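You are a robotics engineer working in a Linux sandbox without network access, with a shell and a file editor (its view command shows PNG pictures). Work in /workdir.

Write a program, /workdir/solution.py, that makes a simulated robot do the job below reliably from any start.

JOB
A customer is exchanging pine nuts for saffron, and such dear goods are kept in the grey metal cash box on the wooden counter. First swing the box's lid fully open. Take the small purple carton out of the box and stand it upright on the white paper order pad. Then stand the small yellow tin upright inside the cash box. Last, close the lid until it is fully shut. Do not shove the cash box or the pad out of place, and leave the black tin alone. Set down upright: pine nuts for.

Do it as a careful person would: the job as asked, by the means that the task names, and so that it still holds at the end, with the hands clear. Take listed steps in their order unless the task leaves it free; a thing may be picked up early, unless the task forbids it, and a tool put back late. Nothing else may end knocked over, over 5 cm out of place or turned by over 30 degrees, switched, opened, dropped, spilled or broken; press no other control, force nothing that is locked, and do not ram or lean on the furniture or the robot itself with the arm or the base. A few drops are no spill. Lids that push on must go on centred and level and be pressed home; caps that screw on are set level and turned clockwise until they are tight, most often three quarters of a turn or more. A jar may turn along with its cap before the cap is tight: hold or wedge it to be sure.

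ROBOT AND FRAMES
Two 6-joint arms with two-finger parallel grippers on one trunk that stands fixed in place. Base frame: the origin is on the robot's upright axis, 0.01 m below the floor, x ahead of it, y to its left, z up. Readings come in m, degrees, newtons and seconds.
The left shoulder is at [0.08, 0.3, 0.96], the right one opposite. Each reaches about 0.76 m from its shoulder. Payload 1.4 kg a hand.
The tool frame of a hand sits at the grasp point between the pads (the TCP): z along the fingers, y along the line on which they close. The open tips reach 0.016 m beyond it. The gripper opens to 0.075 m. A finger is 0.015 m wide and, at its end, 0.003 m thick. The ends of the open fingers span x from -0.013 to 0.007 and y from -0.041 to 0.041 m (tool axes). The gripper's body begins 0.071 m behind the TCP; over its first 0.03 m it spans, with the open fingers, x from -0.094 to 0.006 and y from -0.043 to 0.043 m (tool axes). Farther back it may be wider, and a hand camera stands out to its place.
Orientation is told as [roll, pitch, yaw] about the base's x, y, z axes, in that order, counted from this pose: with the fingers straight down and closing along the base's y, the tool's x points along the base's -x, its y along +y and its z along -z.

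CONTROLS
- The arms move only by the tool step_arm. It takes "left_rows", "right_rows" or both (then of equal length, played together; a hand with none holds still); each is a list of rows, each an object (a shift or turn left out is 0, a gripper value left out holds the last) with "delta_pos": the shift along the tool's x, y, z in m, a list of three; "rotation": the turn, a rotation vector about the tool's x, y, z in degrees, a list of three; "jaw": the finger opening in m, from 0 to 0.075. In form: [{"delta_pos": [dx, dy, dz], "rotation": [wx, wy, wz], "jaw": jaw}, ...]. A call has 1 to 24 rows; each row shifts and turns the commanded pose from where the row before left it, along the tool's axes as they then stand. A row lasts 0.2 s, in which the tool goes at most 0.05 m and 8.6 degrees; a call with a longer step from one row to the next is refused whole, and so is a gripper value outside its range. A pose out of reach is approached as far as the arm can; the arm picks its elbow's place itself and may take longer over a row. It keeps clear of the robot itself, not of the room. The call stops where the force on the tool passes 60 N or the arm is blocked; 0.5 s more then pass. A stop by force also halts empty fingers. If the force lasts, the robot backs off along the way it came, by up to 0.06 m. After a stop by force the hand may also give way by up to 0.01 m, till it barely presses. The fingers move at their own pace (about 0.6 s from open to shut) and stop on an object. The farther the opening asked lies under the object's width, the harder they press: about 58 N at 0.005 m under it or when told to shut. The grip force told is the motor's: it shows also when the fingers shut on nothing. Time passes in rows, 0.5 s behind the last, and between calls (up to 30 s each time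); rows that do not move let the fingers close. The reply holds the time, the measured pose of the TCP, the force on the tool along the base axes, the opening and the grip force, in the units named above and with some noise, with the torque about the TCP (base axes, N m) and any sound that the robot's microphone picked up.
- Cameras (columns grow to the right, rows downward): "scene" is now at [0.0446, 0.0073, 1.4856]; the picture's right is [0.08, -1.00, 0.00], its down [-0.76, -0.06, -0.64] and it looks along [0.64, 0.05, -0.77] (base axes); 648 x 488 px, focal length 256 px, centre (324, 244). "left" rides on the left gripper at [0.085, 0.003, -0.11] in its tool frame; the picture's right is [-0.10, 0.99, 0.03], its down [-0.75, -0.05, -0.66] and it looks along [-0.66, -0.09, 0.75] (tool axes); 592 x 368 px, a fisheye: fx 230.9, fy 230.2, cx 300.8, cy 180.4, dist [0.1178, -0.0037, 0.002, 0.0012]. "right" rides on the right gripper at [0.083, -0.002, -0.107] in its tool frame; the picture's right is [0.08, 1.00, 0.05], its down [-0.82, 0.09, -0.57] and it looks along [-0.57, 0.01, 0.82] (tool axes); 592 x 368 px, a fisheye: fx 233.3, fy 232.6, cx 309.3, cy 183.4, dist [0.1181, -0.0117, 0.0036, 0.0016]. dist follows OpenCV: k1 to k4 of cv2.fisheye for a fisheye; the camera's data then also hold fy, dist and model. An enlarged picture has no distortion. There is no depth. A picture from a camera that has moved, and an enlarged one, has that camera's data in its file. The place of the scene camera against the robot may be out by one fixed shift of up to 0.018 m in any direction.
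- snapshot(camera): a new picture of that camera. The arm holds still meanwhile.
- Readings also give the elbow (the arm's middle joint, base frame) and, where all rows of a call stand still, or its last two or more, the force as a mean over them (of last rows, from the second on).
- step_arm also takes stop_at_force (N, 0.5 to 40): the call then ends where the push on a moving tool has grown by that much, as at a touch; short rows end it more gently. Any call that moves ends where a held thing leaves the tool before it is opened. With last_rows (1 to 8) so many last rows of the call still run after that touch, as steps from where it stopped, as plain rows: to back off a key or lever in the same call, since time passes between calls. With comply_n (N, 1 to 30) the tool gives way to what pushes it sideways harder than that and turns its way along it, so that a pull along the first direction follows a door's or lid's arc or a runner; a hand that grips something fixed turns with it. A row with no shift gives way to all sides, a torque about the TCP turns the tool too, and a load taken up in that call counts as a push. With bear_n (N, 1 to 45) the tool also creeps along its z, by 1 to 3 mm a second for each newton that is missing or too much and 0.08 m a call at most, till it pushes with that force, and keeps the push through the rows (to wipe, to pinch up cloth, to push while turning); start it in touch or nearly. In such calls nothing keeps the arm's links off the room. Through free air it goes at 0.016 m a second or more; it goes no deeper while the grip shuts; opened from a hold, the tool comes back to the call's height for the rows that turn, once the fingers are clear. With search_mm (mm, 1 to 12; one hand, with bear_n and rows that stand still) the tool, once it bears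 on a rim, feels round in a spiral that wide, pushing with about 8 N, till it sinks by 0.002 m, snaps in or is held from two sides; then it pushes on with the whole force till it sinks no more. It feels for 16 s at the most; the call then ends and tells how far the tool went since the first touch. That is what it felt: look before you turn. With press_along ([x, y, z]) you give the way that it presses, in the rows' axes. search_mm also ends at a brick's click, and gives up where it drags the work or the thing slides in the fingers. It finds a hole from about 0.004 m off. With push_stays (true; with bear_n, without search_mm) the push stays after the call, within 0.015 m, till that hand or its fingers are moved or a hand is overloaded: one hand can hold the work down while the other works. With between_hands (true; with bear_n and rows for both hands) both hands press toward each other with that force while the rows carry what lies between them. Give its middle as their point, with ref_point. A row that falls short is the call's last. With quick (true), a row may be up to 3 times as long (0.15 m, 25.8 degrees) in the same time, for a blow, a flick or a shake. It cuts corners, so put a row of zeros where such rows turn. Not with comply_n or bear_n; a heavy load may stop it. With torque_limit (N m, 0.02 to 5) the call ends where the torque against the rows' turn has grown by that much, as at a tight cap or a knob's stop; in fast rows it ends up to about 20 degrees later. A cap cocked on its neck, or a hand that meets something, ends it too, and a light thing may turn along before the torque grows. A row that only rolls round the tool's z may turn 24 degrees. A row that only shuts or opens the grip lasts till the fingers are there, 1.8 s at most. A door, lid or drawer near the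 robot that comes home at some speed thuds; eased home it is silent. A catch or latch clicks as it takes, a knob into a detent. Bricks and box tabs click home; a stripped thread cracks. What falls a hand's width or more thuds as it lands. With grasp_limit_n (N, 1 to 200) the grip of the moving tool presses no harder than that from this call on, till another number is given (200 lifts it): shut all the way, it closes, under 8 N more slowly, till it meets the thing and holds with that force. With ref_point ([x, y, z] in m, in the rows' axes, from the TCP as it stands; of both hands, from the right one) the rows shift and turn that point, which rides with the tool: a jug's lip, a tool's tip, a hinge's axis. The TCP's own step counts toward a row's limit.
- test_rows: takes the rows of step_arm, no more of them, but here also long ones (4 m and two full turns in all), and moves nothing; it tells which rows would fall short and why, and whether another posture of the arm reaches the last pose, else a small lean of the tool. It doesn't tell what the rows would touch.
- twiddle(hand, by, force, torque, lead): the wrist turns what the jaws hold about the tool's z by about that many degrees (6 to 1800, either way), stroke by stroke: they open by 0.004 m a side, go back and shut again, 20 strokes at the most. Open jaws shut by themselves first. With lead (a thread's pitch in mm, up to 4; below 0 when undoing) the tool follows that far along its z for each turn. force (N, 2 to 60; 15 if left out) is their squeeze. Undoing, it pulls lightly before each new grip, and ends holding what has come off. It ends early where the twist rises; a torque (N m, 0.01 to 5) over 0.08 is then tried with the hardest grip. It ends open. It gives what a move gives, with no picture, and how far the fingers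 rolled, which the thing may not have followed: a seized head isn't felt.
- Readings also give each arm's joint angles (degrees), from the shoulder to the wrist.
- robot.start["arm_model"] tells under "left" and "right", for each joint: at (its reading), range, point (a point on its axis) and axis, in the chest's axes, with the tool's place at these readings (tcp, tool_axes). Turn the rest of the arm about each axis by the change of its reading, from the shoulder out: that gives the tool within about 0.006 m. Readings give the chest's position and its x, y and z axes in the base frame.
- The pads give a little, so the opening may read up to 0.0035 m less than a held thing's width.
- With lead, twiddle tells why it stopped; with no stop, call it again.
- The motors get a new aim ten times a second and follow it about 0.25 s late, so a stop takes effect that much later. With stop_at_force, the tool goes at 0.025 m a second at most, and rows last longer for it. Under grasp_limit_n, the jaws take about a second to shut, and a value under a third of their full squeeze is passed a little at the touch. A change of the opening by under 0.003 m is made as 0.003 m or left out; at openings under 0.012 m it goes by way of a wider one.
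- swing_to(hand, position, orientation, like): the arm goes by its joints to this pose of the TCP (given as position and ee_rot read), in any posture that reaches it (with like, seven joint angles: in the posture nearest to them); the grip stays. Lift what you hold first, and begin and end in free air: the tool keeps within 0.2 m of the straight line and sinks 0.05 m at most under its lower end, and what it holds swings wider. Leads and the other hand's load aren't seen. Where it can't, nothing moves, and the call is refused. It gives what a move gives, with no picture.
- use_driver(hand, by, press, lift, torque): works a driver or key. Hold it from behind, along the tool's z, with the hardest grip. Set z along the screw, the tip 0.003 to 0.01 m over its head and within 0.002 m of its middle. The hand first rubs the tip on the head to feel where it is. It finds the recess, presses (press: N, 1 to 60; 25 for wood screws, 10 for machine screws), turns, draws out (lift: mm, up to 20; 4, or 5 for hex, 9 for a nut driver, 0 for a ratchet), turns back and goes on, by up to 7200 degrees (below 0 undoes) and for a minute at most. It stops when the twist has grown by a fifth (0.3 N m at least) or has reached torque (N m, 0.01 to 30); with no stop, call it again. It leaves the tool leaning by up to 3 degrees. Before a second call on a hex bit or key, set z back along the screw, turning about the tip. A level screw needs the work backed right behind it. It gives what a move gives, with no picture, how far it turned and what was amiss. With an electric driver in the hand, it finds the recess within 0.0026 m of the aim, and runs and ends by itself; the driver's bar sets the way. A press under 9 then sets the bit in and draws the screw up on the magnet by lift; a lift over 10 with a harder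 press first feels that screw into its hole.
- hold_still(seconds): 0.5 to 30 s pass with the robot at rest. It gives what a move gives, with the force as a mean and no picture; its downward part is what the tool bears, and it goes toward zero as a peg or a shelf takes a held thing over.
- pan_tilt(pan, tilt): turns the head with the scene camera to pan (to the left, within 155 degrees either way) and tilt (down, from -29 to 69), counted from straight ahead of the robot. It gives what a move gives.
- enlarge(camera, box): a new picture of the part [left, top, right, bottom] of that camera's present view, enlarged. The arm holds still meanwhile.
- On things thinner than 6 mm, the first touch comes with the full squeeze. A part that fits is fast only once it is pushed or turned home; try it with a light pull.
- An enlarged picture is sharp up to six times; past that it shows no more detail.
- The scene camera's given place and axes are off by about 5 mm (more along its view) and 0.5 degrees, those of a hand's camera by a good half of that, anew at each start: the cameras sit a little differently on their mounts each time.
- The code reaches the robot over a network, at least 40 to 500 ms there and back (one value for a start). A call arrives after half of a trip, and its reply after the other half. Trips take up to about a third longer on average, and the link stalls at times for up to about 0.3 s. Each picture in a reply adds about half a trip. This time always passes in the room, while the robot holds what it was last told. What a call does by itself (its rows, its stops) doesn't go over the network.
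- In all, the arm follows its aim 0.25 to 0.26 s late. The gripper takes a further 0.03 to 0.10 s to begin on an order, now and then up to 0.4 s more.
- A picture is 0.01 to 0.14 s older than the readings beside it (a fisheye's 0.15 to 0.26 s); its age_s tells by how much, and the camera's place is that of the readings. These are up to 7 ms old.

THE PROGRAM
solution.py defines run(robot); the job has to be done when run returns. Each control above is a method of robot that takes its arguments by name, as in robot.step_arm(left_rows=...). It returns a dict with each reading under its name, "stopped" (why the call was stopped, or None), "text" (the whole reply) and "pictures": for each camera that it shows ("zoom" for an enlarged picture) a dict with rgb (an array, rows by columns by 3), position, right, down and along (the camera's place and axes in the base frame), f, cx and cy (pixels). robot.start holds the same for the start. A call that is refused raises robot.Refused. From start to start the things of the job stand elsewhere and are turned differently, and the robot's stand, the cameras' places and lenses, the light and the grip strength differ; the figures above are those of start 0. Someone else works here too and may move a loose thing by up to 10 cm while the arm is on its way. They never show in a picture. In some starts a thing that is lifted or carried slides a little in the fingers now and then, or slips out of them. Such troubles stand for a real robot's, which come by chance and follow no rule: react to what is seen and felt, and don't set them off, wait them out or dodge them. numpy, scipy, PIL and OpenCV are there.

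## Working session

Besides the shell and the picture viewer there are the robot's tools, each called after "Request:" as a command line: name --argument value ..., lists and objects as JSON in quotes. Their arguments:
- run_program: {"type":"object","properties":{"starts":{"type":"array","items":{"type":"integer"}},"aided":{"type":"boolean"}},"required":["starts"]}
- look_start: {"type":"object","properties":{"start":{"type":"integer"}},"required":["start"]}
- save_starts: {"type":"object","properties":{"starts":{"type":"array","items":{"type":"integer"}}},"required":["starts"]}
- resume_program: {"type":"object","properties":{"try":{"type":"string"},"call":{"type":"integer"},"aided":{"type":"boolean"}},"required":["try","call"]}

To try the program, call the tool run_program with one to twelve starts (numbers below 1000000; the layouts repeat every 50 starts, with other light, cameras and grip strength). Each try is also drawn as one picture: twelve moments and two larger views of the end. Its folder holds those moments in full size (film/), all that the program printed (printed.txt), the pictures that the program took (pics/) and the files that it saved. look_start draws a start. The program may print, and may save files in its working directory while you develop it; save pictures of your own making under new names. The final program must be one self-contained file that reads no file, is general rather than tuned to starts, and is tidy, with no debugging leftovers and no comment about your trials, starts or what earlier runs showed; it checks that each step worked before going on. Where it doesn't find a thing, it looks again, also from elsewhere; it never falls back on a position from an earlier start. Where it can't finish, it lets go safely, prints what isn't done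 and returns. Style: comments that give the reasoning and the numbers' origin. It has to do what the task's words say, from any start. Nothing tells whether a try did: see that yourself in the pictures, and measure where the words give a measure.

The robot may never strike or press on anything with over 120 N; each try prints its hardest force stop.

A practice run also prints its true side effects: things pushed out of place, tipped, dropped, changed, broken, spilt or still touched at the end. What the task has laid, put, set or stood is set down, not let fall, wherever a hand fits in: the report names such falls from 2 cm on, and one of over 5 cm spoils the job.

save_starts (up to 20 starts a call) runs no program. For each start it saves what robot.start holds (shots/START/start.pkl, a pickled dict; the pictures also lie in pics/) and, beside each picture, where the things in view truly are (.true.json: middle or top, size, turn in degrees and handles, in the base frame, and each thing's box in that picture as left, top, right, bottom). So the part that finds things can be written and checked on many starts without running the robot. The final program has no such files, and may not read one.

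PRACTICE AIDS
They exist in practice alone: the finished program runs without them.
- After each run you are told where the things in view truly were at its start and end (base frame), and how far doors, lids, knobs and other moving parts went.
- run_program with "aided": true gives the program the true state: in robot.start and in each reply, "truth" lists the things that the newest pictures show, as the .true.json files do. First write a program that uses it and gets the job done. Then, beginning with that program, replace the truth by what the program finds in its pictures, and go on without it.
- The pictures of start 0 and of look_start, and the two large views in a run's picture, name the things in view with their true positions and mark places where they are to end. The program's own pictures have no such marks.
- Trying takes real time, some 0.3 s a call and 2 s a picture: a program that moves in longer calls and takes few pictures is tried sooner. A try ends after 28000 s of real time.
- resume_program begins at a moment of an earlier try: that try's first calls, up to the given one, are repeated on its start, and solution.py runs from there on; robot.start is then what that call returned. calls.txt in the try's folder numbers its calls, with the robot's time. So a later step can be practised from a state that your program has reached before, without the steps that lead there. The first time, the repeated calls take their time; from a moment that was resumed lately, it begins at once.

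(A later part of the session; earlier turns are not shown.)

```bash
cd /workdir; ls; ls src dev; wc -l src/*.py solution.py; ls -d */ | head -30
```

```text
dev
old
pics
runs
shots
solution.py
src
start0
dev:
build.sh
chk.py
crop.py
dbg.py
dyn.py
e1.py
g.sh
kin.py
l.sh
lay.py
ld.py
lib0.py
m2.py
m3.py
mk.py
mont.py
p1.py
p2.py
p3.py
p4.py
p5.py
p6.py
p7.py
p8.py
p9.py
pp.py
see.py
sub.py
t1.py
t10.py
t11.py
t12.py
t13.py
t14.py
t15.py
t16.py
t17.py
t18.py
t19.py
t2.py
t20.py
t21.py
t22.py
t23.py
t24.py
t25.py
t26.py
t27.py
t28.py
t29.py
t3.py
t30.py
t31.py
t32.py
t33.py
t34.py
t35.py
t36.py
t37.py
t38.py
t39.py
t4.py
t40.py
t41.py
t42.py
t43.py
t5.py
t6.py
t7.py
t8.py
t9.py
tab.py
v.py
w.py
w2.py
x_arc.py
x_boxes.py
x_corner.py
x_flick.py
x_fric.py
x_hand.py
x_hold.py
x_lib.py
x_lock.py
x_look.py
x_nail.py
x_open.py
x_pics.py
x_probe.py
x_rise.py
x_shots.py
x_stiff.py
x_test.py
x_var.py

src:
a_base.py
b_see.py
c_arm.py
d_head.py
e_lid.py
f_carry.py
g_job.py
    59 src/a_base.py
   387 src/b_see.py
   252 src/c_arm.py
    53 src/d_head.py
   393 src/e_lid.py
   251 src/f_carry.py
   124 src/g_job.py
  1560 solution.py
  3079 total
dev/
old/
pics/
runs/
shots/
src/
start0/
```

```bash
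cd /workdir; cat dev/g.sh dev/l.sh dev/build.sh dev/sub.py dev/dbg.py
```

```text
# logs of a run (default: the last), only the lines that match a pattern
cd /workdir; n=$1; [ "$n" = "-" ] && n=$(ls runs | tail -1 | cut -c1-3)
for r in runs/$n*; do echo "== $r"; grep -v '^ ' $r/log.txt | grep -E "$2" | sed 's/lid 105.0 box/B/; s/  */ /g; s/\[ /[/g; s/ \]/]/g' | sed "${4:-s/ carton \[.*//; s/ tin \[.*//}" | cut -c1-${3:-190}; done
# logs of a run (default: the last), without the lines that match a pattern
cd /workdir; n=$1; [ "$n" = "-" ] && n=$(ls runs | tail -1 | cut -c1-3)
for r in runs/$n*; do echo "== $r"; grep -v '^ ' $r/log.txt | grep -v "${2:-see }" | sed 's/lid 105.0 box/B/; s/  */ /g; s/\[ /[/g; s/ \]/]/g' | cut -c1-${3:-190}; done
cd /workdir; cat src/[a-z]_*.py $1 dev/dbg.py > solution.py; python dev/chk.py
def sub(f,a,b):
    s=open(f).read(); assert s.count(a)==1,(f,a,s.count(a)); open(f,'w').write(s.replace(a,b))
B,S,A,H,E,F,G=['/workdir/src/'+n+'.py' for n in 'a_base b_see c_arm d_head e_lid f_carry g_job'.split()]


import pickle as _pk, traceback as _tb
np.set_printoptions(precision=3, suppress=True, linewidth=200)
_OUT, _T, _N, _LOG = [], {}, [0], []
def _state():
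    l, b = _T.get('cash box lid'), _T.get('cash box')
    if not l or not b: return ''
    _T.setdefault('_b0', b); d = (np.array(b['centre']) - _T['_b0']['centre']) * 1000
    s = f"lid {l['now']} box {d[0]:.0f},{d[1]:.0f} y{b['yaw'] - _T['_b0']['yaw']:.0f} t{b['tilt']}"
    for n in ('saffron carton', 'pine nut tin'):
        if n in _T:
            t = _T[n]; k = (t['centre'], t['tilt'], t['yaw'])
            if _T.get('_' + n) != k: s += f" {n.split()[-1]} {t['centre']} t{t['tilt']} y{t['yaw']:.0f}"
            _T['_' + n] = k
    return s
def say(*a):
    _LOG.append(f'#{_N[0]} ' + ' '.join(str(np.round(x, 3 if abs(x).max() < 2 else 1)) if isinstance(x, np.ndarray) else f'{x:.4g}' if isinstance(x, float) else str(x) for x in a) + ' || ' + _state())
    if a and a[0] in globals().get('_TAGS', ()):
        h = _JOB[0].head; note(str(a[:2]), h.close_up(_JOB[0].lid.seen.at((-0.05, 0.05, 0.12)), 0.45), None, 0)
        note('left', View(h.robot.snapshot(camera='left')['pictures']['left']), None, 0)
def say_lie(*a): pass
def note(tag, view, thing, score):
    _OUT.append(dict(tag=tag, picture=view.picture, grey=view.grey, n=_N[0], truth=dict(_T), thing=thing and (type(thing).__name__, thing.foot, thing.heading, thing.scale, thing.lie)))
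    if thing: say('see', tag, thing.foot, float(thing.heading), float(thing.scale), thing.lie if any(thing.lie) else '', 'score', float(score))
class _Wrap:
    def __init__(s, robot): s.robot, s.start, s.Refused = robot, robot.start, robot.Refused; s.take(robot.start)
    def take(s, r): _T.update({t['name']: t for t in r.get('truth', []) if 'centre' in t})
    def __getattr__(s, name):
        def f(**kw):
            r = getattr(s.robot, name)(**kw); _N[0] += 1; s.take(r)
            h = [l for l in r['text'].splitlines() if l.startswith('heard')]
            if r.get('stopped') or h: say('!!', r.get('stopped'), h)
            return r
        return f
_run = run
def run(robot):
    try: _run(_Wrap(robot))
    except Exception as e: print(repr(e)); _LOG.append(_tb.format_exc())
    finally:
        say('end'); _pk.dump(_OUT, open('out.pkl', 'wb')); open('log.txt', 'w').write('\n'.join(_LOG) + '\n')
```

```bash
cd /workdir; cat src/a_base.py src/b_see.py
```

```text
from collections import namedtuple
from contextlib import suppress
from itertools import product

import cv2
import numpy as np
from scipy.interpolate import RegularGridInterpolator
from scipy.ndimage import distance_transform_edt, gaussian_filter1d, label, map_coordinates
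from scipy.optimize import least_squares
from scipy.spatial.transform import Rotation

UP = np.array([0.0, 0.0, 1.0])
COUNTER = 0.90              # a shop counter's usual height; each hand corrects it by sight and touch


class Failure(Exception):
    """A step that cannot be finished."""


# ---------------------------------------------------------------- geometry

def unit(vector):
    vector = np.asarray(vector, float)
    return vector / np.linalg.norm(vector)


def rotvec(matrix):
    return Rotation.from_matrix(matrix).as_rotvec(degrees=True)


def from_rotvec(degrees):
    return cv2.Rodrigues(np.radians(degrees))[0]


def turn(axis, degrees):
    return from_rotvec(unit(axis) * degrees)


def level(heading):
    """The level unit vector with this heading (degrees left of straight ahead)."""
    return np.array([np.cos(np.radians(heading)), np.sin(np.radians(heading)), 0])


def heading_of(vector):
    return np.degrees(np.arctan2(vector[1], vector[0]))


def wrap(degrees, period=360):
    return (degrees + period / 2) % period - period / 2


def ramp(values, zero, one):
    return np.clip((values - zero) / (one - zero), 0, 1)


def grid(xs, ys, zs):
    return np.array(list(product(xs, ys, zs)), float)


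# ---------------------------------------------------------------- pictures

def densest(samples, start, width):
    """The densest spot of a cloud of samples near start (mean shift)."""
    spot = np.array(start, float)
    for factor in (3, 2, 2, 1, 1, 1, 1):
        weight = np.exp(-0.5 * (((samples - spot) / (factor * width)) ** 2).sum(1)) + 1e-30
        spot = weight @ samples / weight.sum()
    return spot


class View:
    """A picture with its camera and with colours that the light does not change.

    red = ln(R/G) and yellow = ln(G/B) are counted from the picture's commonest
    tint, which is the grey of wall, box and robot. On that scale the wood lies
    near (0.24, 0.30), the tin's label near (0.16, 0.6) and the carton near
    (0.43, -0.4).
    """

    def __init__(self, picture, whole=None):
        self.picture = picture
        self.eye = np.array(picture["position"], float)
        self.axes = np.column_stack([picture[name] for name in ("right", "down", "along")])
        # The offset of 6 grey levels keeps the grain of dark parts from looking coloured.
        log = np.log(cv2.GaussianBlur(picture["rgb"].astype(np.float32), (0, 0), 0.7) + 6)
        tint = log[..., :2] - log[..., 1:]
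        self.grey = whole.grey if whole else densest(tint[::3, ::3][log[::3, ::3, 1] > 3], (0, 0), 0.04)
        self.red, self.yellow = np.moveaxis(tint - self.grey, 2, 0)
        self.wood = ramp(np.minimum(self.red / 0.24, self.yellow / 0.30), 0.15, 0.75)
        wooden = self.wood >= 0.8 * self.wood.max()
        self.wood_tint = whole.wood_tint if whole else densest(tint[wooden][::9] - self.grey, (0.24, 0.30), 0.04)
        self.light = log.mean(2) - np.percentile(log.mean(2)[wooden], 60)

    def pixels(self, points):
        camera = self.picture
        x, y, z = np.moveaxis((points - self.eye) @ self.axes, -1, 0)
        if camera.get("model") == "fisheye":
            radius = np.hypot(x, y) + 1e-12
            angle = np.arctan2(radius, z)
            scale = angle * np.polyval([*camera["dist"][::-1], 1], angle ** 2) / radius
        else:
            scale = 1 / np.maximum(z, 1e-3)
        return camera["cx"] + camera["f"] * x * scale, camera["cy"] + camera.get("fy", camera["f"]) * y * scale

    def shows(self, point):
        return not np.isnan(self.sample(self.light, point[None], np.nan)).any()

    def sample(self, image, points, outside=0.0):
        columns, rows = self.pixels(points)
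        return map_coordinates(image, [rows, columns], order=1, cval=outside)


class Screen:
    """The plane through a point that faces an eye; outlines are compared on it, in metres."""

    def __init__(self, eye, point):
        self.eye, self.point = eye, point
        self.distance = np.linalg.norm(point - eye)
        self.normal = unit(point - eye)
        across = unit(np.cross(self.normal, UP))
        self.axes = np.array([across, np.cross(across, self.normal)])

    def flat(self, points):
        rays = points - self.eye
        return rays @ self.axes.T * (self.distance / (rays @ self.normal))[..., None]

    def solid(self, flat):
        return self.point + flat @ self.axes

    def hull(self, points):
        flat = self.flat(points)
        return flat[cv2.convexHull(flat.astype(np.float32), returnPoints=False)[:, 0]]


def along_outline(polygon, count):
    """Evenly spaced points on a counter-clockwise polygon, and the outward normals there."""
    sides = np.roll(polygon, -1, 0) - polygon
    lengths = np.linalg.norm(sides, axis=1) + 1e-12
    ends = np.cumsum(lengths)
    at = (np.arange(count) + 0.5) / count * ends[-1]
    side = np.searchsorted(ends, at)
    forward = sides[side] / lengths[side, None]
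    points = polygon[side] + forward * (at - ends[side] + lengths[side])[:, None]
    return points, forward[:, ::-1] * [1, -1]


def beyond_outline(polygon, points):
    """Signed distance of points from a counter-clockwise polygon (outside is positive)."""
    sides = np.roll(polygon, -1, 0) - polygon
    offsets = points[:, None] - polygon
    share = np.clip((offsets * sides).sum(2) / ((sides ** 2).sum(1) + 1e-18), 0, 1)
    gaps = np.linalg.norm(offsets - share[..., None] * sides, axis=2)
    outward = np.sign(offsets[..., 0] * sides[:, 1] - offsets[..., 1] * sides[:, 0])
    return (gaps * outward)[np.arange(len(points)), gaps.argmin(1)]


def rounded_rectangle(half_x, half_y, radius, height):
    angles = np.radians([corner + step for corner in (0, 90, 180, 270) for step in (1, 30, 60, 89)])
    cos, sin = np.cos(angles), np.sin(angles)
    return np.column_stack([np.sign(cos) * (half_x - radius) + radius * cos,
                            np.sign(sin) * (half_y - radius) + radius * sin,
                            np.full(len(angles), height)])


# ---------------------------------------------------------------- things

# How a thing may lie, as a turn from upright.
UPRIGHT, ON_FACE, ON_SIDE, ON_HEAD = (0, 0, 0), (0, 90, 0), (-90, 0, 0), (0, 180, 0)
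# How far a rough match of the head camera may be off; it cannot tell heights.
HEAD_FREEDOM = (0.02, 0.02, 1e-5, 10, 0.04)


class Thing:
    """A thing on the counter: the middle of its foot, its heading, its size against the usual one and how it lies.

    A kind of thing gives its shape and its colour. The usual sizes only start
    the fit; place, heading and size all come from the pictures.
    """

    least_score = 0.4
    apartness = 1           # how much its own colour just outside the outline speaks against a match

    def __init__(self, foot, heading=0.0, scale=1.0, lie=UPRIGHT):
        self.foot, self.heading, self.scale, self.lie = np.array(foot, float), heading, scale, lie
        self.axes = turn(UP, heading) @ from_rotvec(lie)
        self.extent = scale * abs(from_rotvec(lie)) @ self.size
        self.height = self.extent[2]
        self.middle = self.foot + UP * self.height / 2

    @staticmethod
    def headings(lie=UPRIGHT):
        """The headings that look different from each other."""
        return range(-90, 90 if lie in (UPRIGHT, ON_HEAD) else 270, 15)

    def moved(self, shift):
        return type(self)(self.foot + shift, self.heading, self.scale, self.lie)

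    def at(self, local):
        """A point of the upright, usual-size shape in the base frame."""
        return self.middle + self.scale * (local - UP * self.size[2] / 2) @ self.axes.T

    def covers(self, points, margin=0.0):
        """Whether the points lie over the thing's footprint, by at least the margin."""
        local = (points - self.foot) @ turn(UP, self.heading)
        return bool((abs(local[..., :2]) < self.extent[:2] / 2 - margin).all())

    def points(self):
        return self.at(grid(np.linspace(-0.5, 0.5, 3), np.linspace(-0.5, 0.5, 5), (0, 0.5, 1)) * self.size)

    def outline(self, screen):
        return screen.hull(self.points())

    def doubt(self, view):
        """What speaks against a match, beyond its colour."""
        return 0.0

    def best_shift(self, view, image, directions, reach):
        """Slide the outline along two directions to where it is fullest of the thing's colour."""
        screen = Screen(view.eye, self.middle)
        rim, normals = along_outline(self.outline(screen), 36)
        step = min(self.size[:2]) / 12
        centre = rim.mean(0)
        inside, outside = np.vstack([rim - step * normals, (rim[::2] + centre) / 2]), rim + 1.5 * step * normals
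        # The upper part counts more, since the box's wall may hide the lower one.
        weights = 1 + (inside[:, 1] - centre[1]) / np.ptp(rim[:, 1])
        steps = np.arange(-(reach // step), reach // step + 1) * step
        shifts = np.stack(np.meshgrid(steps, steps), -1).reshape(-1, 2) @ directions
        scores = (view.sample(image, screen.solid(inside) + shifts[:, None]) @ weights / weights.sum()
                  - self.apartness * view.sample(image, screen.solid(outside) + shifts[:, None]).mean(1))
        return scores.max(), self.moved(shifts[scores.argmax()])

    def edges(self, view, image, reach):
        """Points in space on the rays where the thing's colour ends, near its outline."""
        screen = Screen(view.eye, self.middle)
        rim, normals = along_outline(self.outline(screen), 120)
        offsets = np.linspace(-1.5, 1.5, 61) * reach
        lines = rim[:, None] + offsets[:, None] * normals[:, None]
        profiles = view.sample(image, screen.solid(lines), outside=np.nan)
        seen = ~np.isnan(profiles).any(1)
        profiles = gaussian_filter1d(np.nan_to_num(profiles), 0.7, axis=0, mode="wrap")
        fall = -gaussian_filter1d(profiles, 2.5, axis=1, order=1, mode="nearest")
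        best = (fall * np.exp(-0.5 * (offsets / (1.5 * reach)) ** 2)).argmax(1)
        before = np.arange(len(offsets)) < best[:, None]
        drop = (profiles * before).max(1) - np.where(before, 1, profiles).min(1)
        return screen.solid(lines[np.arange(len(rim)), best][seen & (drop > 0.45)])

    def fitted(self, view, image, freedom):
        """Fit the outline to the colour's edges.

        freedom is how far x, y, z, heading and scale may plausibly be off.
        Returns the fitted thing and the share of its outline that was seen.
        """
        start, freedom = np.array([*self.foot, self.heading, self.scale]), np.array(freedom)
        screen = Screen(view.eye, self.middle)
        noise = max(0.0006, 0.5 * screen.distance / view.picture["f"])

        def varied(change):
            values = start + change * freedom
            return type(self)(values[:3], *values[3:], self.lie)

        def misfit(change):
            gaps = beyond_outline(varied(change).outline(screen), edges) / noise
            # Stray edges count little (Cauchy), and neighbouring points err together (0.3).
            return np.r_[0.3 * np.sign(gaps) * np.sqrt(np.log1p((gaps / slack) ** 2)) * slack, change]

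        change = np.zeros(5)
        for part in (1, 0.7, 0.4, 0.3):
            reach = max(part * min(self.size[:2]) / 6, 2.5 * noise)
            slack = max(1, reach / noise / 4)
            edges = screen.flat(varied(change).edges(view, image, reach))
            if len(edges) < 15:
                return self, 0.0
            change = least_squares(misfit, change, diff_step=1e-3, max_nfev=15).x
        gaps = beyond_outline(varied(change).outline(screen), edges)
        return varied(change), (abs(gaps) < 3 * noise).sum() / 120

    def as_it_lies(self, view):
        return self.fitted(view, self.colour(view), HEAD_FREEDOM)


class Box(Thing):
    """The shut cash box. Its own x runs from the lock to the hinge, its y to the left."""

    name = "cash box"
    size = (0.168, 0.250, 0.087)
    HINGE = np.array([0.0855, 0, 0.055])
    STOP = 105

    @staticmethod
    def headings(lie=UPRIGHT):
        return range(-45, 46, 5)

    def lock(self):
        return Lock(self.at((-0.088, 0, 0.020)), self.heading, self.scale)

    def cloud(self, angle):
        """Points on the walls and on the lid when that is so far open."""
        walls = along_outline(rounded_rectangle(0.082, 0.123, 0.002, 0)[:, :2], 100)[0]
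        lid = grid(np.linspace(-0.09, 0.08, 15), np.linspace(-0.127, 0.127, 21), (self.HINGE[2], self.size[2]))
        return self.at([*((x, y, z) for x, y in walls for z in (0, 0.03, self.HINGE[2])),
                        *(self.HINGE + (lid - self.HINGE) @ turn([0, 1, 0], angle).T)])

    def points(self):
        x, y, z = self.size
        return self.at(np.vstack([rounded_rectangle(x / 2, y / 2, 0.008, 0.012),
                                  rounded_rectangle(x / 2, y / 2, 0.008, z - 0.010),
                                  rounded_rectangle(x / 2 - 0.010, y / 2 - 0.010, 0.008, z)]))

    @staticmethod
    def colour(view):
        return (1 - view.wood) * ramp(view.light, -0.55, -0.25)


class Pad(Thing):
    name = "order pad"
    size = (0.090, 0.127, 0.008)

    @staticmethod
    def colour(view):
        """White paper, or the red strip that binds it."""
        return np.maximum(ramp(view.light, 0.15, 0.65) * (1 - view.wood), ramp(view.red - view.yellow, 0.2, 0.5))

    def doubt(self, view):
        """Unlike other white or red patches, the pad has wood all round it."""
        ring = along_outline(rounded_rectangle(0.06, 0.08, 0.01, 0)[:, :2], 40)[0]
        return 0.5 * (1 - view.sample(view.wood, self.at(np.pad(ring, ((0, 0), (0, 1))))).mean())


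class Goods(Thing):
    """A thing that is carried, and so may slip and fall over. A band of print round its sides tells its top."""

    least_score = 0.25
    # Where the TCP goes: so far past the thing's axis that a short aim still grips it, and
    # so far below its top that it hangs plumb.
    bites = [(0.004, 0.022)]

    def holds(self):
        """The headings from which a hand can take it, each with the width between the jaws."""
        return [(self.heading + 90 * quarter, round(self.extent[1 - quarter % 2], 4)) for quarter in range(4)]

    def legibility(self, view, ink):
        """1 if the print shows where it should, -1 if at the other end, 0 if at neither or at both."""
        half_x, half_y, middle = np.divide(self.size, 2)
        ring, normals = along_outline(rounded_rectangle(half_x, half_y, self.corner, 0)[:, :2], 100)
        ring = ring[normals @ (unit(view.eye - self.middle) @ self.axes)[:2] > 0.2]
        band = np.array([(x, y, share * self.size[2] - middle) for x, y in ring
                         for share in np.linspace(*self.band, 8)]).reshape(-1, 3)
        right, wrong = (view.sample(ink, self.at(band * [1, 1, end] + middle * UP)).sum() for end in (1, -1))
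        return (right - wrong) / (right + wrong + 0.05 * len(band) + 1)

    def as_it_lies(self, view):
        """Fit it in each way that it may lie. It is upright unless outline and print clearly speak against that."""
        image, ink = self.colour(view), self.ink(view)

        def fit(lie):
            matches = [type(self)(self.foot, heading, 1, lie).best_shift(view, image, np.eye(3)[:2], 0.04)
                       for heading in self.headings(lie)]
            thing = max(matches, key=lambda match: match[0] + 0.2 * match[1].legibility(view, ink))[1]
            thing, share = thing.fitted(view, image, HEAD_FREEDOM)
            say_lie(lie, thing, share, thing.legibility(view, ink))
            return share + 0.5 * thing.legibility(view, ink) + 0.2 * (lie == UPRIGHT), thing, share

        return max(map(fit, self.lies), key=lambda result: result[0])[1:]


class Carton(Goods):
    name = "purple carton"
    size, corner = (0.035, 0.066, 0.060), 0.001
    lies = UPRIGHT, ON_FACE, ON_SIDE, ON_HEAD
    band = 0.15, 0.4
    squeeze = 10
    # Its sides are flat, so at the end of the reach its near upper corner will do.
    bites = [*Goods.bites, (-0.012, 0.014)]

    @staticmethod
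    def colour(view):
        return ramp(np.minimum(view.red, -view.yellow), 0.05, 0.25) * ramp(view.red, 0.95, 0.75)

    @staticmethod
    def ink(view):
        """The orange picture on its lower half."""
        return ramp(view.red, 0.45, 0.65) * ramp(view.yellow, -0.15, 0.15)


class Tin(Goods):
    name = "yellow tin"
    size, corner = (0.046, 0.046, 0.0595), 0.023
    lies = UPRIGHT, ON_FACE, ON_HEAD
    band = 0.76, 0.88
    squeeze = 25

    @staticmethod
    def headings(lie=UPRIGHT):
        return Thing.headings(lie) if lie == ON_FACE else (0,)

    def holds(self):
        if self.lie == ON_FACE:
            return super().holds()
        return [(heading, round(self.extent[0], 4)) for heading in range(-105, 106, 15)]

    @staticmethod
    def colour(view):
        """Yellower for its redness than the wood, whose own hue changes with the light."""
        hue = np.clip(view.wood_tint[1] / max(view.wood_tint[0], 0.1), 1.15, 1.8)
        return ramp(view.yellow - hue * np.maximum(view.red, 0.08), 0.06, 0.18)

    @staticmethod
    def ink(view):
        """The brown name under its top."""
        return ramp(view.red, 0.25, 0.45) * ramp(view.yellow, 0.35, 0.55)

    def outline(self, screen):
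        """The near side of the label; the metal top and rims have no colour of their own."""
        towards = (screen.eye - self.middle) @ self.axes / self.scale
        spread = np.degrees(np.arccos(min(self.corner / np.hypot(*towards[:2]), 0.9)))
        arc = np.array([self.corner * level(heading_of(towards) + angle) for angle in np.linspace(-spread, spread, 15)])
        return screen.flat(self.at(np.vstack([arc + 0.07 * self.size[2] * UP, arc[::-1] + 0.93 * self.size[2] * UP])))


class Lock(Thing):
    """The shiny disc in the middle of the box's front wall, just under the lid's lip. It mirrors the wood."""

    size = (0.020, 0.020, 0.020)
    least_score = 0.3
    apartness = 2           # or a corner of the counter would pass for it

    @staticmethod
    def colour(view):
        """Warm, but not plain red."""
        return ramp(view.red + view.yellow, 0.12, 0.4) * ramp(view.red - view.yellow, 0.6, 0.35)

    def points(self):
        radius = self.size[2] / 2
        return self.at(rounded_rectangle(radius, radius, radius, 0)[:, ::-1] + [0, 0, radius])


def search(view, kind):
    """The best match for a kind of thing on the part of the counter that the arms reach, or None."""
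    image = kind.colour(view)
    spots = grid(np.arange(0.33, 0.8, 0.12), np.arange(-0.5, 0.35, 0.12), [COUNTER])
    matches = [kind(spot, heading).best_shift(view, image, np.eye(3)[:2], 0.06)
               for spot in spots for heading in kind.headings()]
    score, thing = max(matches, key=lambda match: match[0] - match[1].doubt(view))
    return thing if score > kind.least_score else None
```

```bash
cd /workdir; cat src/c_arm.py src/d_head.py
```

```text
# ---------------------------------------------------------------- arms

OPEN = 0.075                # widest opening of the jaws
TIP = 0.016                 # the fingertips lie this far beyond the TCP
CAMERA = np.array([0.092, 0, -0.13])    # the hand camera's housing: a 2 cm cube on a thin rod, behind the lens
HAND_DOWN = np.diag([-1.0, 1.0, -1.0])


def hand_axes(heading, tilt, roll=0):
    """Tool axes with the fingers raised by tilt from straight down toward heading.

    With no roll the jaws close level and the camera hangs under the hand; with
    a roll of 90 degrees either way one finger lies above the other.
    """
    return turn(UP, heading) @ turn([0, 1, 0], -tilt) @ HAND_DOWN @ turn(UP, roll)


def hand_gap(points, position, axes, opening):
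    """How far a hand stays from the points; the parts behind the fingers count 1 cm larger than they are."""
    local = (points - position) @ axes
    x, y, back = local[:, 0], abs(local[:, 1]), -local[:, 2]
    half_width = np.interp(back, (-TIP, 0.02, 0.07, 0.11, 0.14), (0.003, 0.011, 0.035, 0.035, 0.02)) + opening / 2
    bulge = np.interp(back, (-TIP, 0.02, 0.06), (0.013, 0.035, 0.104))
    body = np.max([-TIP - back, back - 0.28, y - half_width, x - 0.007, -x - bulge], axis=0)
    rod = np.linalg.norm([x - np.clip(x, 0, CAMERA[0]), y, back + CAMERA[2]], axis=0) - 0.015
    return min(body.min(), rod.min(), np.linalg.norm(local - CAMERA, axis=1).min() - 0.025)


class Arm:
    """One arm: its kinematics, the pose it was told (aim) and the pose it reads."""

    # Lengths and joint ranges as robot.start["arm_model"] gives them. The elbow
    # is straight at 13.75 degrees and is kept 5 degrees short of that.
    SHOULDER, UPPER, FORE, WRIST, KINK = 0.02, 0.264, 0.2522, 0.074, 13.75
    TOOL = np.array([0.044, 0.0, 0.1663])
    LOWEST = np.array([-100, -60, 19, -88, -88, -118])
    HIGHEST = np.array([100, 100, 175, 88, 88, 118])
    # N m per radian: the motors' torque against the joints' lag behind the aim.
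    STIFFNESS = np.array([80, 80, 80, 10, 10, 10])

    def __init__(self, robot, side):
        self.robot, self.side = robot, side
        self.outward = 1 if side == "left" else -1
        self.base = np.array([0.06, 0.3 * self.outward, 0.96])
        self.home = np.array([*(self.base + [0.22, 0.13 * self.outward, 0.16]), 30 * self.outward, 30])
        self.heard = ""
        # Where this arm finds things, less where the head camera sees them.
        self.offset = self.doubted_offset = np.zeros(3)
        self.read(robot.start)
        self.aim, self.aim_axes = self.position, self.axes

    def read(self, reply):
        """Take in a reply; False if the call was stopped, which sets the aim back to the hand."""
        self.position = np.array(reply[f"{self.side}_position"])
        self.axes = Rotation.from_euler("xyz", reply[f"{self.side}_ee_rot"], degrees=True).as_matrix() @ HAND_DOWN
        self.width, self.squeeze = reply[f"{self.side}_width"], reply[f"{self.side}_finger_force"]
        self.heard += "".join(line for line in reply["text"].splitlines() if line.startswith("heard"))
        if reply.get("stopped"):
            self.aim, self.aim_axes = self.position, self.axes
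        return not reply.get("stopped")

    def joints(self, position, axes):
        """The joint angles for a pose of the TCP; the elbow loses a degree for each mm out of reach."""
        wrist = position - axes @ self.TOOL - self.base
        out, across = level(heading_of(wrist)), level(heading_of(wrist) + 90)
        thumb, fingers = axes[:, 0], axes[:, 2]
        link = unit(fingers - (fingers @ across) * across)
        square = np.cross(across, link)
        far, high = (wrist - self.WRIST * link) @ out - self.SHOULDER, wrist[2] - self.WRIST * link[2]
        stretch = (far ** 2 + high ** 2 - self.UPPER ** 2 - self.FORE ** 2) / (2 * self.UPPER * self.FORE)
        bend = np.arccos(max(stretch, -1)) if stretch < 1 else 2.25 * (1 - stretch)
        shoulder = heading_of((high, far)) - heading_of((self.UPPER + self.FORE * np.cos(bend),
                                                         self.FORE * np.sin(bend)))
        elbow = np.degrees(bend) + self.KINK
        return np.array([heading_of(wrist), shoulder, elbow,
                         heading_of((link[2], link @ out)) % 360 - shoulder - elbow,
                         np.degrees(np.arcsin(fingers @ across)),
                         heading_of((square @ thumb, np.cross(square, thumb) @ fingers))])

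    def pose(self, joints):
        """The pose of the TCP at these joint angles."""
        out, across = level(joints[0]), level(joints[0] + 90)
        upper, fore, link = (turn(across, angle) @ UP for angle in np.cumsum(joints[1:4]) - [0, self.KINK, 0])
        square = np.cross(across, link)
        fingers = turn(square, -joints[4]) @ link
        thumb = turn(fingers, joints[5]) @ square
        axes = np.column_stack([thumb, np.cross(fingers, thumb), fingers])
        wrist = self.base + self.SHOULDER * out + self.UPPER * upper + self.FORE * fore + self.WRIST * link
        return wrist + axes @ self.TOOL, axes

    def bearing_of(self, point):
        return heading_of(point - self.base)

    def slack(self, poses):
        """How many degrees the joints stay from their limits in all of the poses."""
        joints = np.array([self.joints(*pose) for pose in poses])
        return np.minimum(joints - self.LOWEST, self.HIGHEST - joints).min()

    def lag(self, position, axes, force, point=(0, 0, 0)):
        """By how many degrees the soft joints give way when a point of the hand exerts a force."""
        joints = self.joints(position, axes)
        places = [origin + turned @ point for origin, turned in map(self.pose, [joints, *(joints + 0.01 * np.eye(6))])]
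        return np.degrees((np.array(places[1:]) - places[0]) @ force / np.radians(0.01) / self.STIFFNESS)

    def pushing(self, position, axes, force, point=(0, 0, 0)):
        """The aim at which the hand exerts a force while it stays in this pose."""
        joints = self.joints(position, axes) + self.lag(position, axes, force, point)
        return self.pose(np.clip(joints, self.LOWEST, self.HIGHEST))

    def rows(self, poses, step, degrees, jaw=None):
        """The rows that lead the aim through the poses, step metres and so many degrees a row at most."""
        rows = []
        for (start, start_axes), (position, axes) in zip([(self.aim, self.aim_axes), *poses], poses):
            whole_turn = rotvec(start_axes.T @ axes)
            count = int(max(np.linalg.norm(position - start) / step, np.linalg.norm(whole_turn) / degrees)) + 1
            for done in range(count):
                now = start_axes @ from_rotvec(whole_turn * done / count)
                rows.append({"delta_pos": ((position - start) @ now / count).tolist(),
                             "rotation": (whole_turn / count).tolist(),
                             **({} if jaw is None else {"jaw": float(jaw)})})
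        return rows

    def follow(self, poses, step=0.03, jaw=None, **options):
        """Go through the poses, as far as the joints' ranges allow. False if the robot stopped the move."""
        if self.slack(poses) < -3: say("!! range", self.side, self.slack(poses), self.joints(*poses[-1]))
        # A row that falls short would leave the robot with another aim than the one noted here.
        poses = [self.attainable(*pose) for pose in poses]
        rows = self.rows(poses, step, 8, jaw)
        self.aim, self.aim_axes = poses[-1]
        return all(self.read(self.robot.step_arm(**{f"{self.side}_rows": rows[first:first + 24]}, **options))
                   for first in range(0, len(rows), 24))

    def move(self, position, axes=None, **options):
        return self.follow([(position, self.aim_axes if axes is None else axes)], **options)

    def shift(self, by, **options):
        return self.move(self.aim + by, **options)

    def set_jaws(self, opening, **options):
        return self.move(self.aim, jaw=opening, **options)

    def settle(self, position, tolerance, along):
        """Work off the joints' friction until the hand reads the position along some directions."""
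        for _ in range(10):
            miss = along.T @ along @ (position - self.position)
            distance = np.linalg.norm(miss)
            if distance < tolerance or (self.aim - self.position) @ miss > 0.016 * distance:
                break
            self.shift(unit(miss) * np.clip(distance, 1.8 * tolerance, 0.006))

    def reachable(self, position, axes, spare=2):
        """The position, drawn toward the shoulder until the elbow has some degrees to spare.

        Level jaws slide back along the sides of what stands between them.
        """
        inward, across = -level(self.bearing_of(position)), axes[:, 1]
        if abs(across[2]) < 0.1 and abs(inward @ across) < 0.75:
            inward = unit(inward - inward @ across * across)
        for _ in range(300):
            if self.joints(position, axes)[2] >= self.LOWEST[2] + spare:
                break
            position = position + 0.001 * inward
        return position

    def attainable(self, position, axes):
        """The pose, brought within the joints' ranges; the hand's turn gives way before its place does."""
        for _ in range(3):
            joints = self.joints(self.reachable(position, axes, 0), axes)
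            reached, axes = self.pose(np.clip(joints, self.LOWEST, self.HIGHEST))
        return reached, axes

    def lower(self, target, steer=0.0):
        """Creep down to the target's height; False if the hand is held up before.

        The force reading drowns in the joints' friction, but the position is
        steady to 0.1 mm: at a touch the hand stays behind its aim, and 8 mm of
        that press with 1 to 2 N.
        """
        top, lags = self.position[2], [self.position[2] - self.aim[2]]
        while self.position[2] > target[2] + 0.002:
            step = np.clip(steer * (target - self.position), -0.004, 0.004) * [1, 1, 0] - 0.004 * UP
            stuck = self.position[2] > top - 0.003 and self.aim[2] > top - 0.008
            moved = self.move(self.reachable(self.aim + step, self.aim_axes))
            # At first the joints stick, until the aim leads by some mm.
            lags = [*([] if stuck else lags), self.position[2] - self.aim[2]]
            if not moved or lags[-1] - min(lags[-6:]) > 0.012:
                say("held up", np.array(lags) * 1000)
                return False
        say("lowered", np.array(lags) * 1000)
        return True

    def travel(self, position, axes, **options):
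        """Go to a pose through free air, by the joints, never lower than the lower end."""
        start, end = self.joints(self.aim, self.aim_axes), self.joints(position, axes)
        floor = min(self.aim[2], position[2])
        poses = [self.pose(joints) for joints in np.linspace(start, end, int(abs(end - start).max() / 6) + 2)[1:]]
        done = self.follow([(np.maximum(point, [-9, -9, floor]), turned) for point, turned in poses], **options)
        # Friction accounts for 1 cm at most. Beyond that the robot has cut the move short and
        # taken the pose it reached as its aim.
        if np.linalg.norm(self.aim - self.position) > 0.02:
            self.aim, self.aim_axes = self.position, self.axes
            return False
        return done

    def park(self):
        """Rise clear of the counter and swing out of the head camera's sight."""
        position = self.home[:3]
        if self.aim[2] < position[2] - 0.06:
            heading = heading_of(self.aim - self.base)
            risen = self.aim - 0.02 * level(heading) + (position[2] - 0.04 - self.aim[2]) * UP
            # High up the wrist cannot keep the fingers pointing down.
            self.move(risen, self.aim_axes if self.slack([(risen, self.aim_axes)]) > 0 else hand_axes(heading, 30))
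        self.travel(position, hand_axes(*self.home[3:]), step=0.045)

    def withdraw(self):
        """Back off along the fingers, then park."""
        backs = [(self.aim - back * self.aim_axes[:, 2], self.aim_axes) for back in (0.015, 0.03, 0.045, 0.06)]
        self.follow([(self.aim, self.aim_axes), *(pose for pose in backs if self.slack([pose]) > 0)], step=0.015)
        self.park()

    def look(self):
        # A hand camera's picture is up to 0.26 s older than its pose: let the arm come to rest.
        self.read(self.robot.hold_still(seconds=0.5))
        return View(self.robot.snapshot(camera=self.side)["pictures"][self.side])


def both_rows(aims):
    """One row a hand for each entry of aims, which gives both arms a pose."""
    return {f"{arm.side}_rows": arm.rows([aim[arm] for aim in aims], np.inf, np.inf) for arm in aims[0]}


def can_pass(aims):
    """Whether the robot lets both arms' aims go this way; it keeps them clear of each other."""
    return "short" not in next(iter(aims[0])).robot.test_rows(**both_rows(aims))["text"]


def play(aims, **options):
    """Move both arms through the aims. False if the robot stopped the move."""
    reply = next(iter(aims[0])).robot.step_arm(**both_rows(aims), **options)
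    for arm, (arm.aim, arm.aim_axes) in aims[-1].items():
        arm.read(reply)
    return not reply["stopped"]


def move_together(aim, degrees=1.5):
    """Lead both arms to a new aim at the same pace, with so many degrees a row for the fastest joint."""
    spans = {arm: (arm.joints(arm.aim, arm.aim_axes), arm.joints(*pose)) for arm, pose in aim.items()}
    count = min(int(max(abs(end - start).max() for start, end in spans.values()) / degrees) + 1, 24)
    return play([{arm: arm.pose(start + (end - start) * (done + 1) / count) for arm, (start, end) in spans.items()}
                 for done in range(count)])


# ---------------------------------------------------------------- the head camera

class Head:
    """The scene camera. It has no depth, so it places things as if the counter were COUNTER high."""

    def __init__(self, robot):
        self.robot = robot
        self.view = None

    def look(self, pan=-8, tilt=50):
        self.robot.pan_tilt(pan=pan, tilt=tilt)
        self.view = View(self.robot.snapshot(camera="scene")["pictures"]["scene"])

    def close_up(self, point, width):
        """An enlarged picture that is so many metres wide at the point."""
        view = self.view
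        rows, columns = view.light.shape
        half = np.array([1, rows / columns]) * view.picture["f"] * width / 2 / np.linalg.norm(point - view.eye)
        middle = np.clip(view.pixels(point), half, [columns, rows] - half)
        box = [int(edge) for edge in (*(middle - half), *(middle + half))]
        return View(self.robot.enlarge(camera="scene", box=box)["pictures"]["zoom"], view)

    def find(self, kind):
        """The thing in the present view, or None."""
        thing = search(self.view, kind)
        if thing is None:
            return None
        near = self.close_up(thing.middle, max(kind.size) + 0.25)
        thing, share = thing.as_it_lies(near)
        note(kind.name, near, thing, share)
        return thing if share > 0.25 else None

    def rear_edge(self, box):
        """The change of colour across the shut box's rear edge, in steps of 0.2 mm, where no arm hides it."""
        strip = box.at(grid(np.arange(0.05, 0.13, 0.0002), np.linspace(-0.11, -0.04, 40), [Box.size[2]]))
        view = self.close_up(strip.mean(0), 0.3)
        return gaussian_filter1d(view.sample(Box.colour(view), strip).reshape(-1, 40).mean(1), 4, order=1)

    def sees_lid_up(self, box):
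        """The lid rests only shut or at its stop, and there it hides the wood behind the box."""
        self.look()
        strip = box.at(grid(np.linspace(0.11, 0.14, 6), np.linspace(-0.1, -0.03, 12), [Box.size[2]]))
        say("wood behind", self.view.sample(self.view.wood, strip).mean())
        return self.view.sample(self.view.wood, strip).mean() < 0.4

    def lock_of(self, box):
        """The box's lock where it is now, or None."""
        view = self.close_up(box.lock().middle, 0.3)
        score, lock = box.lock().best_shift(view, Lock.colour(view), np.eye(3)[:2], 0.04)
        note("head lock", view, lock, score)
        return lock if score > Lock.least_score else None
```

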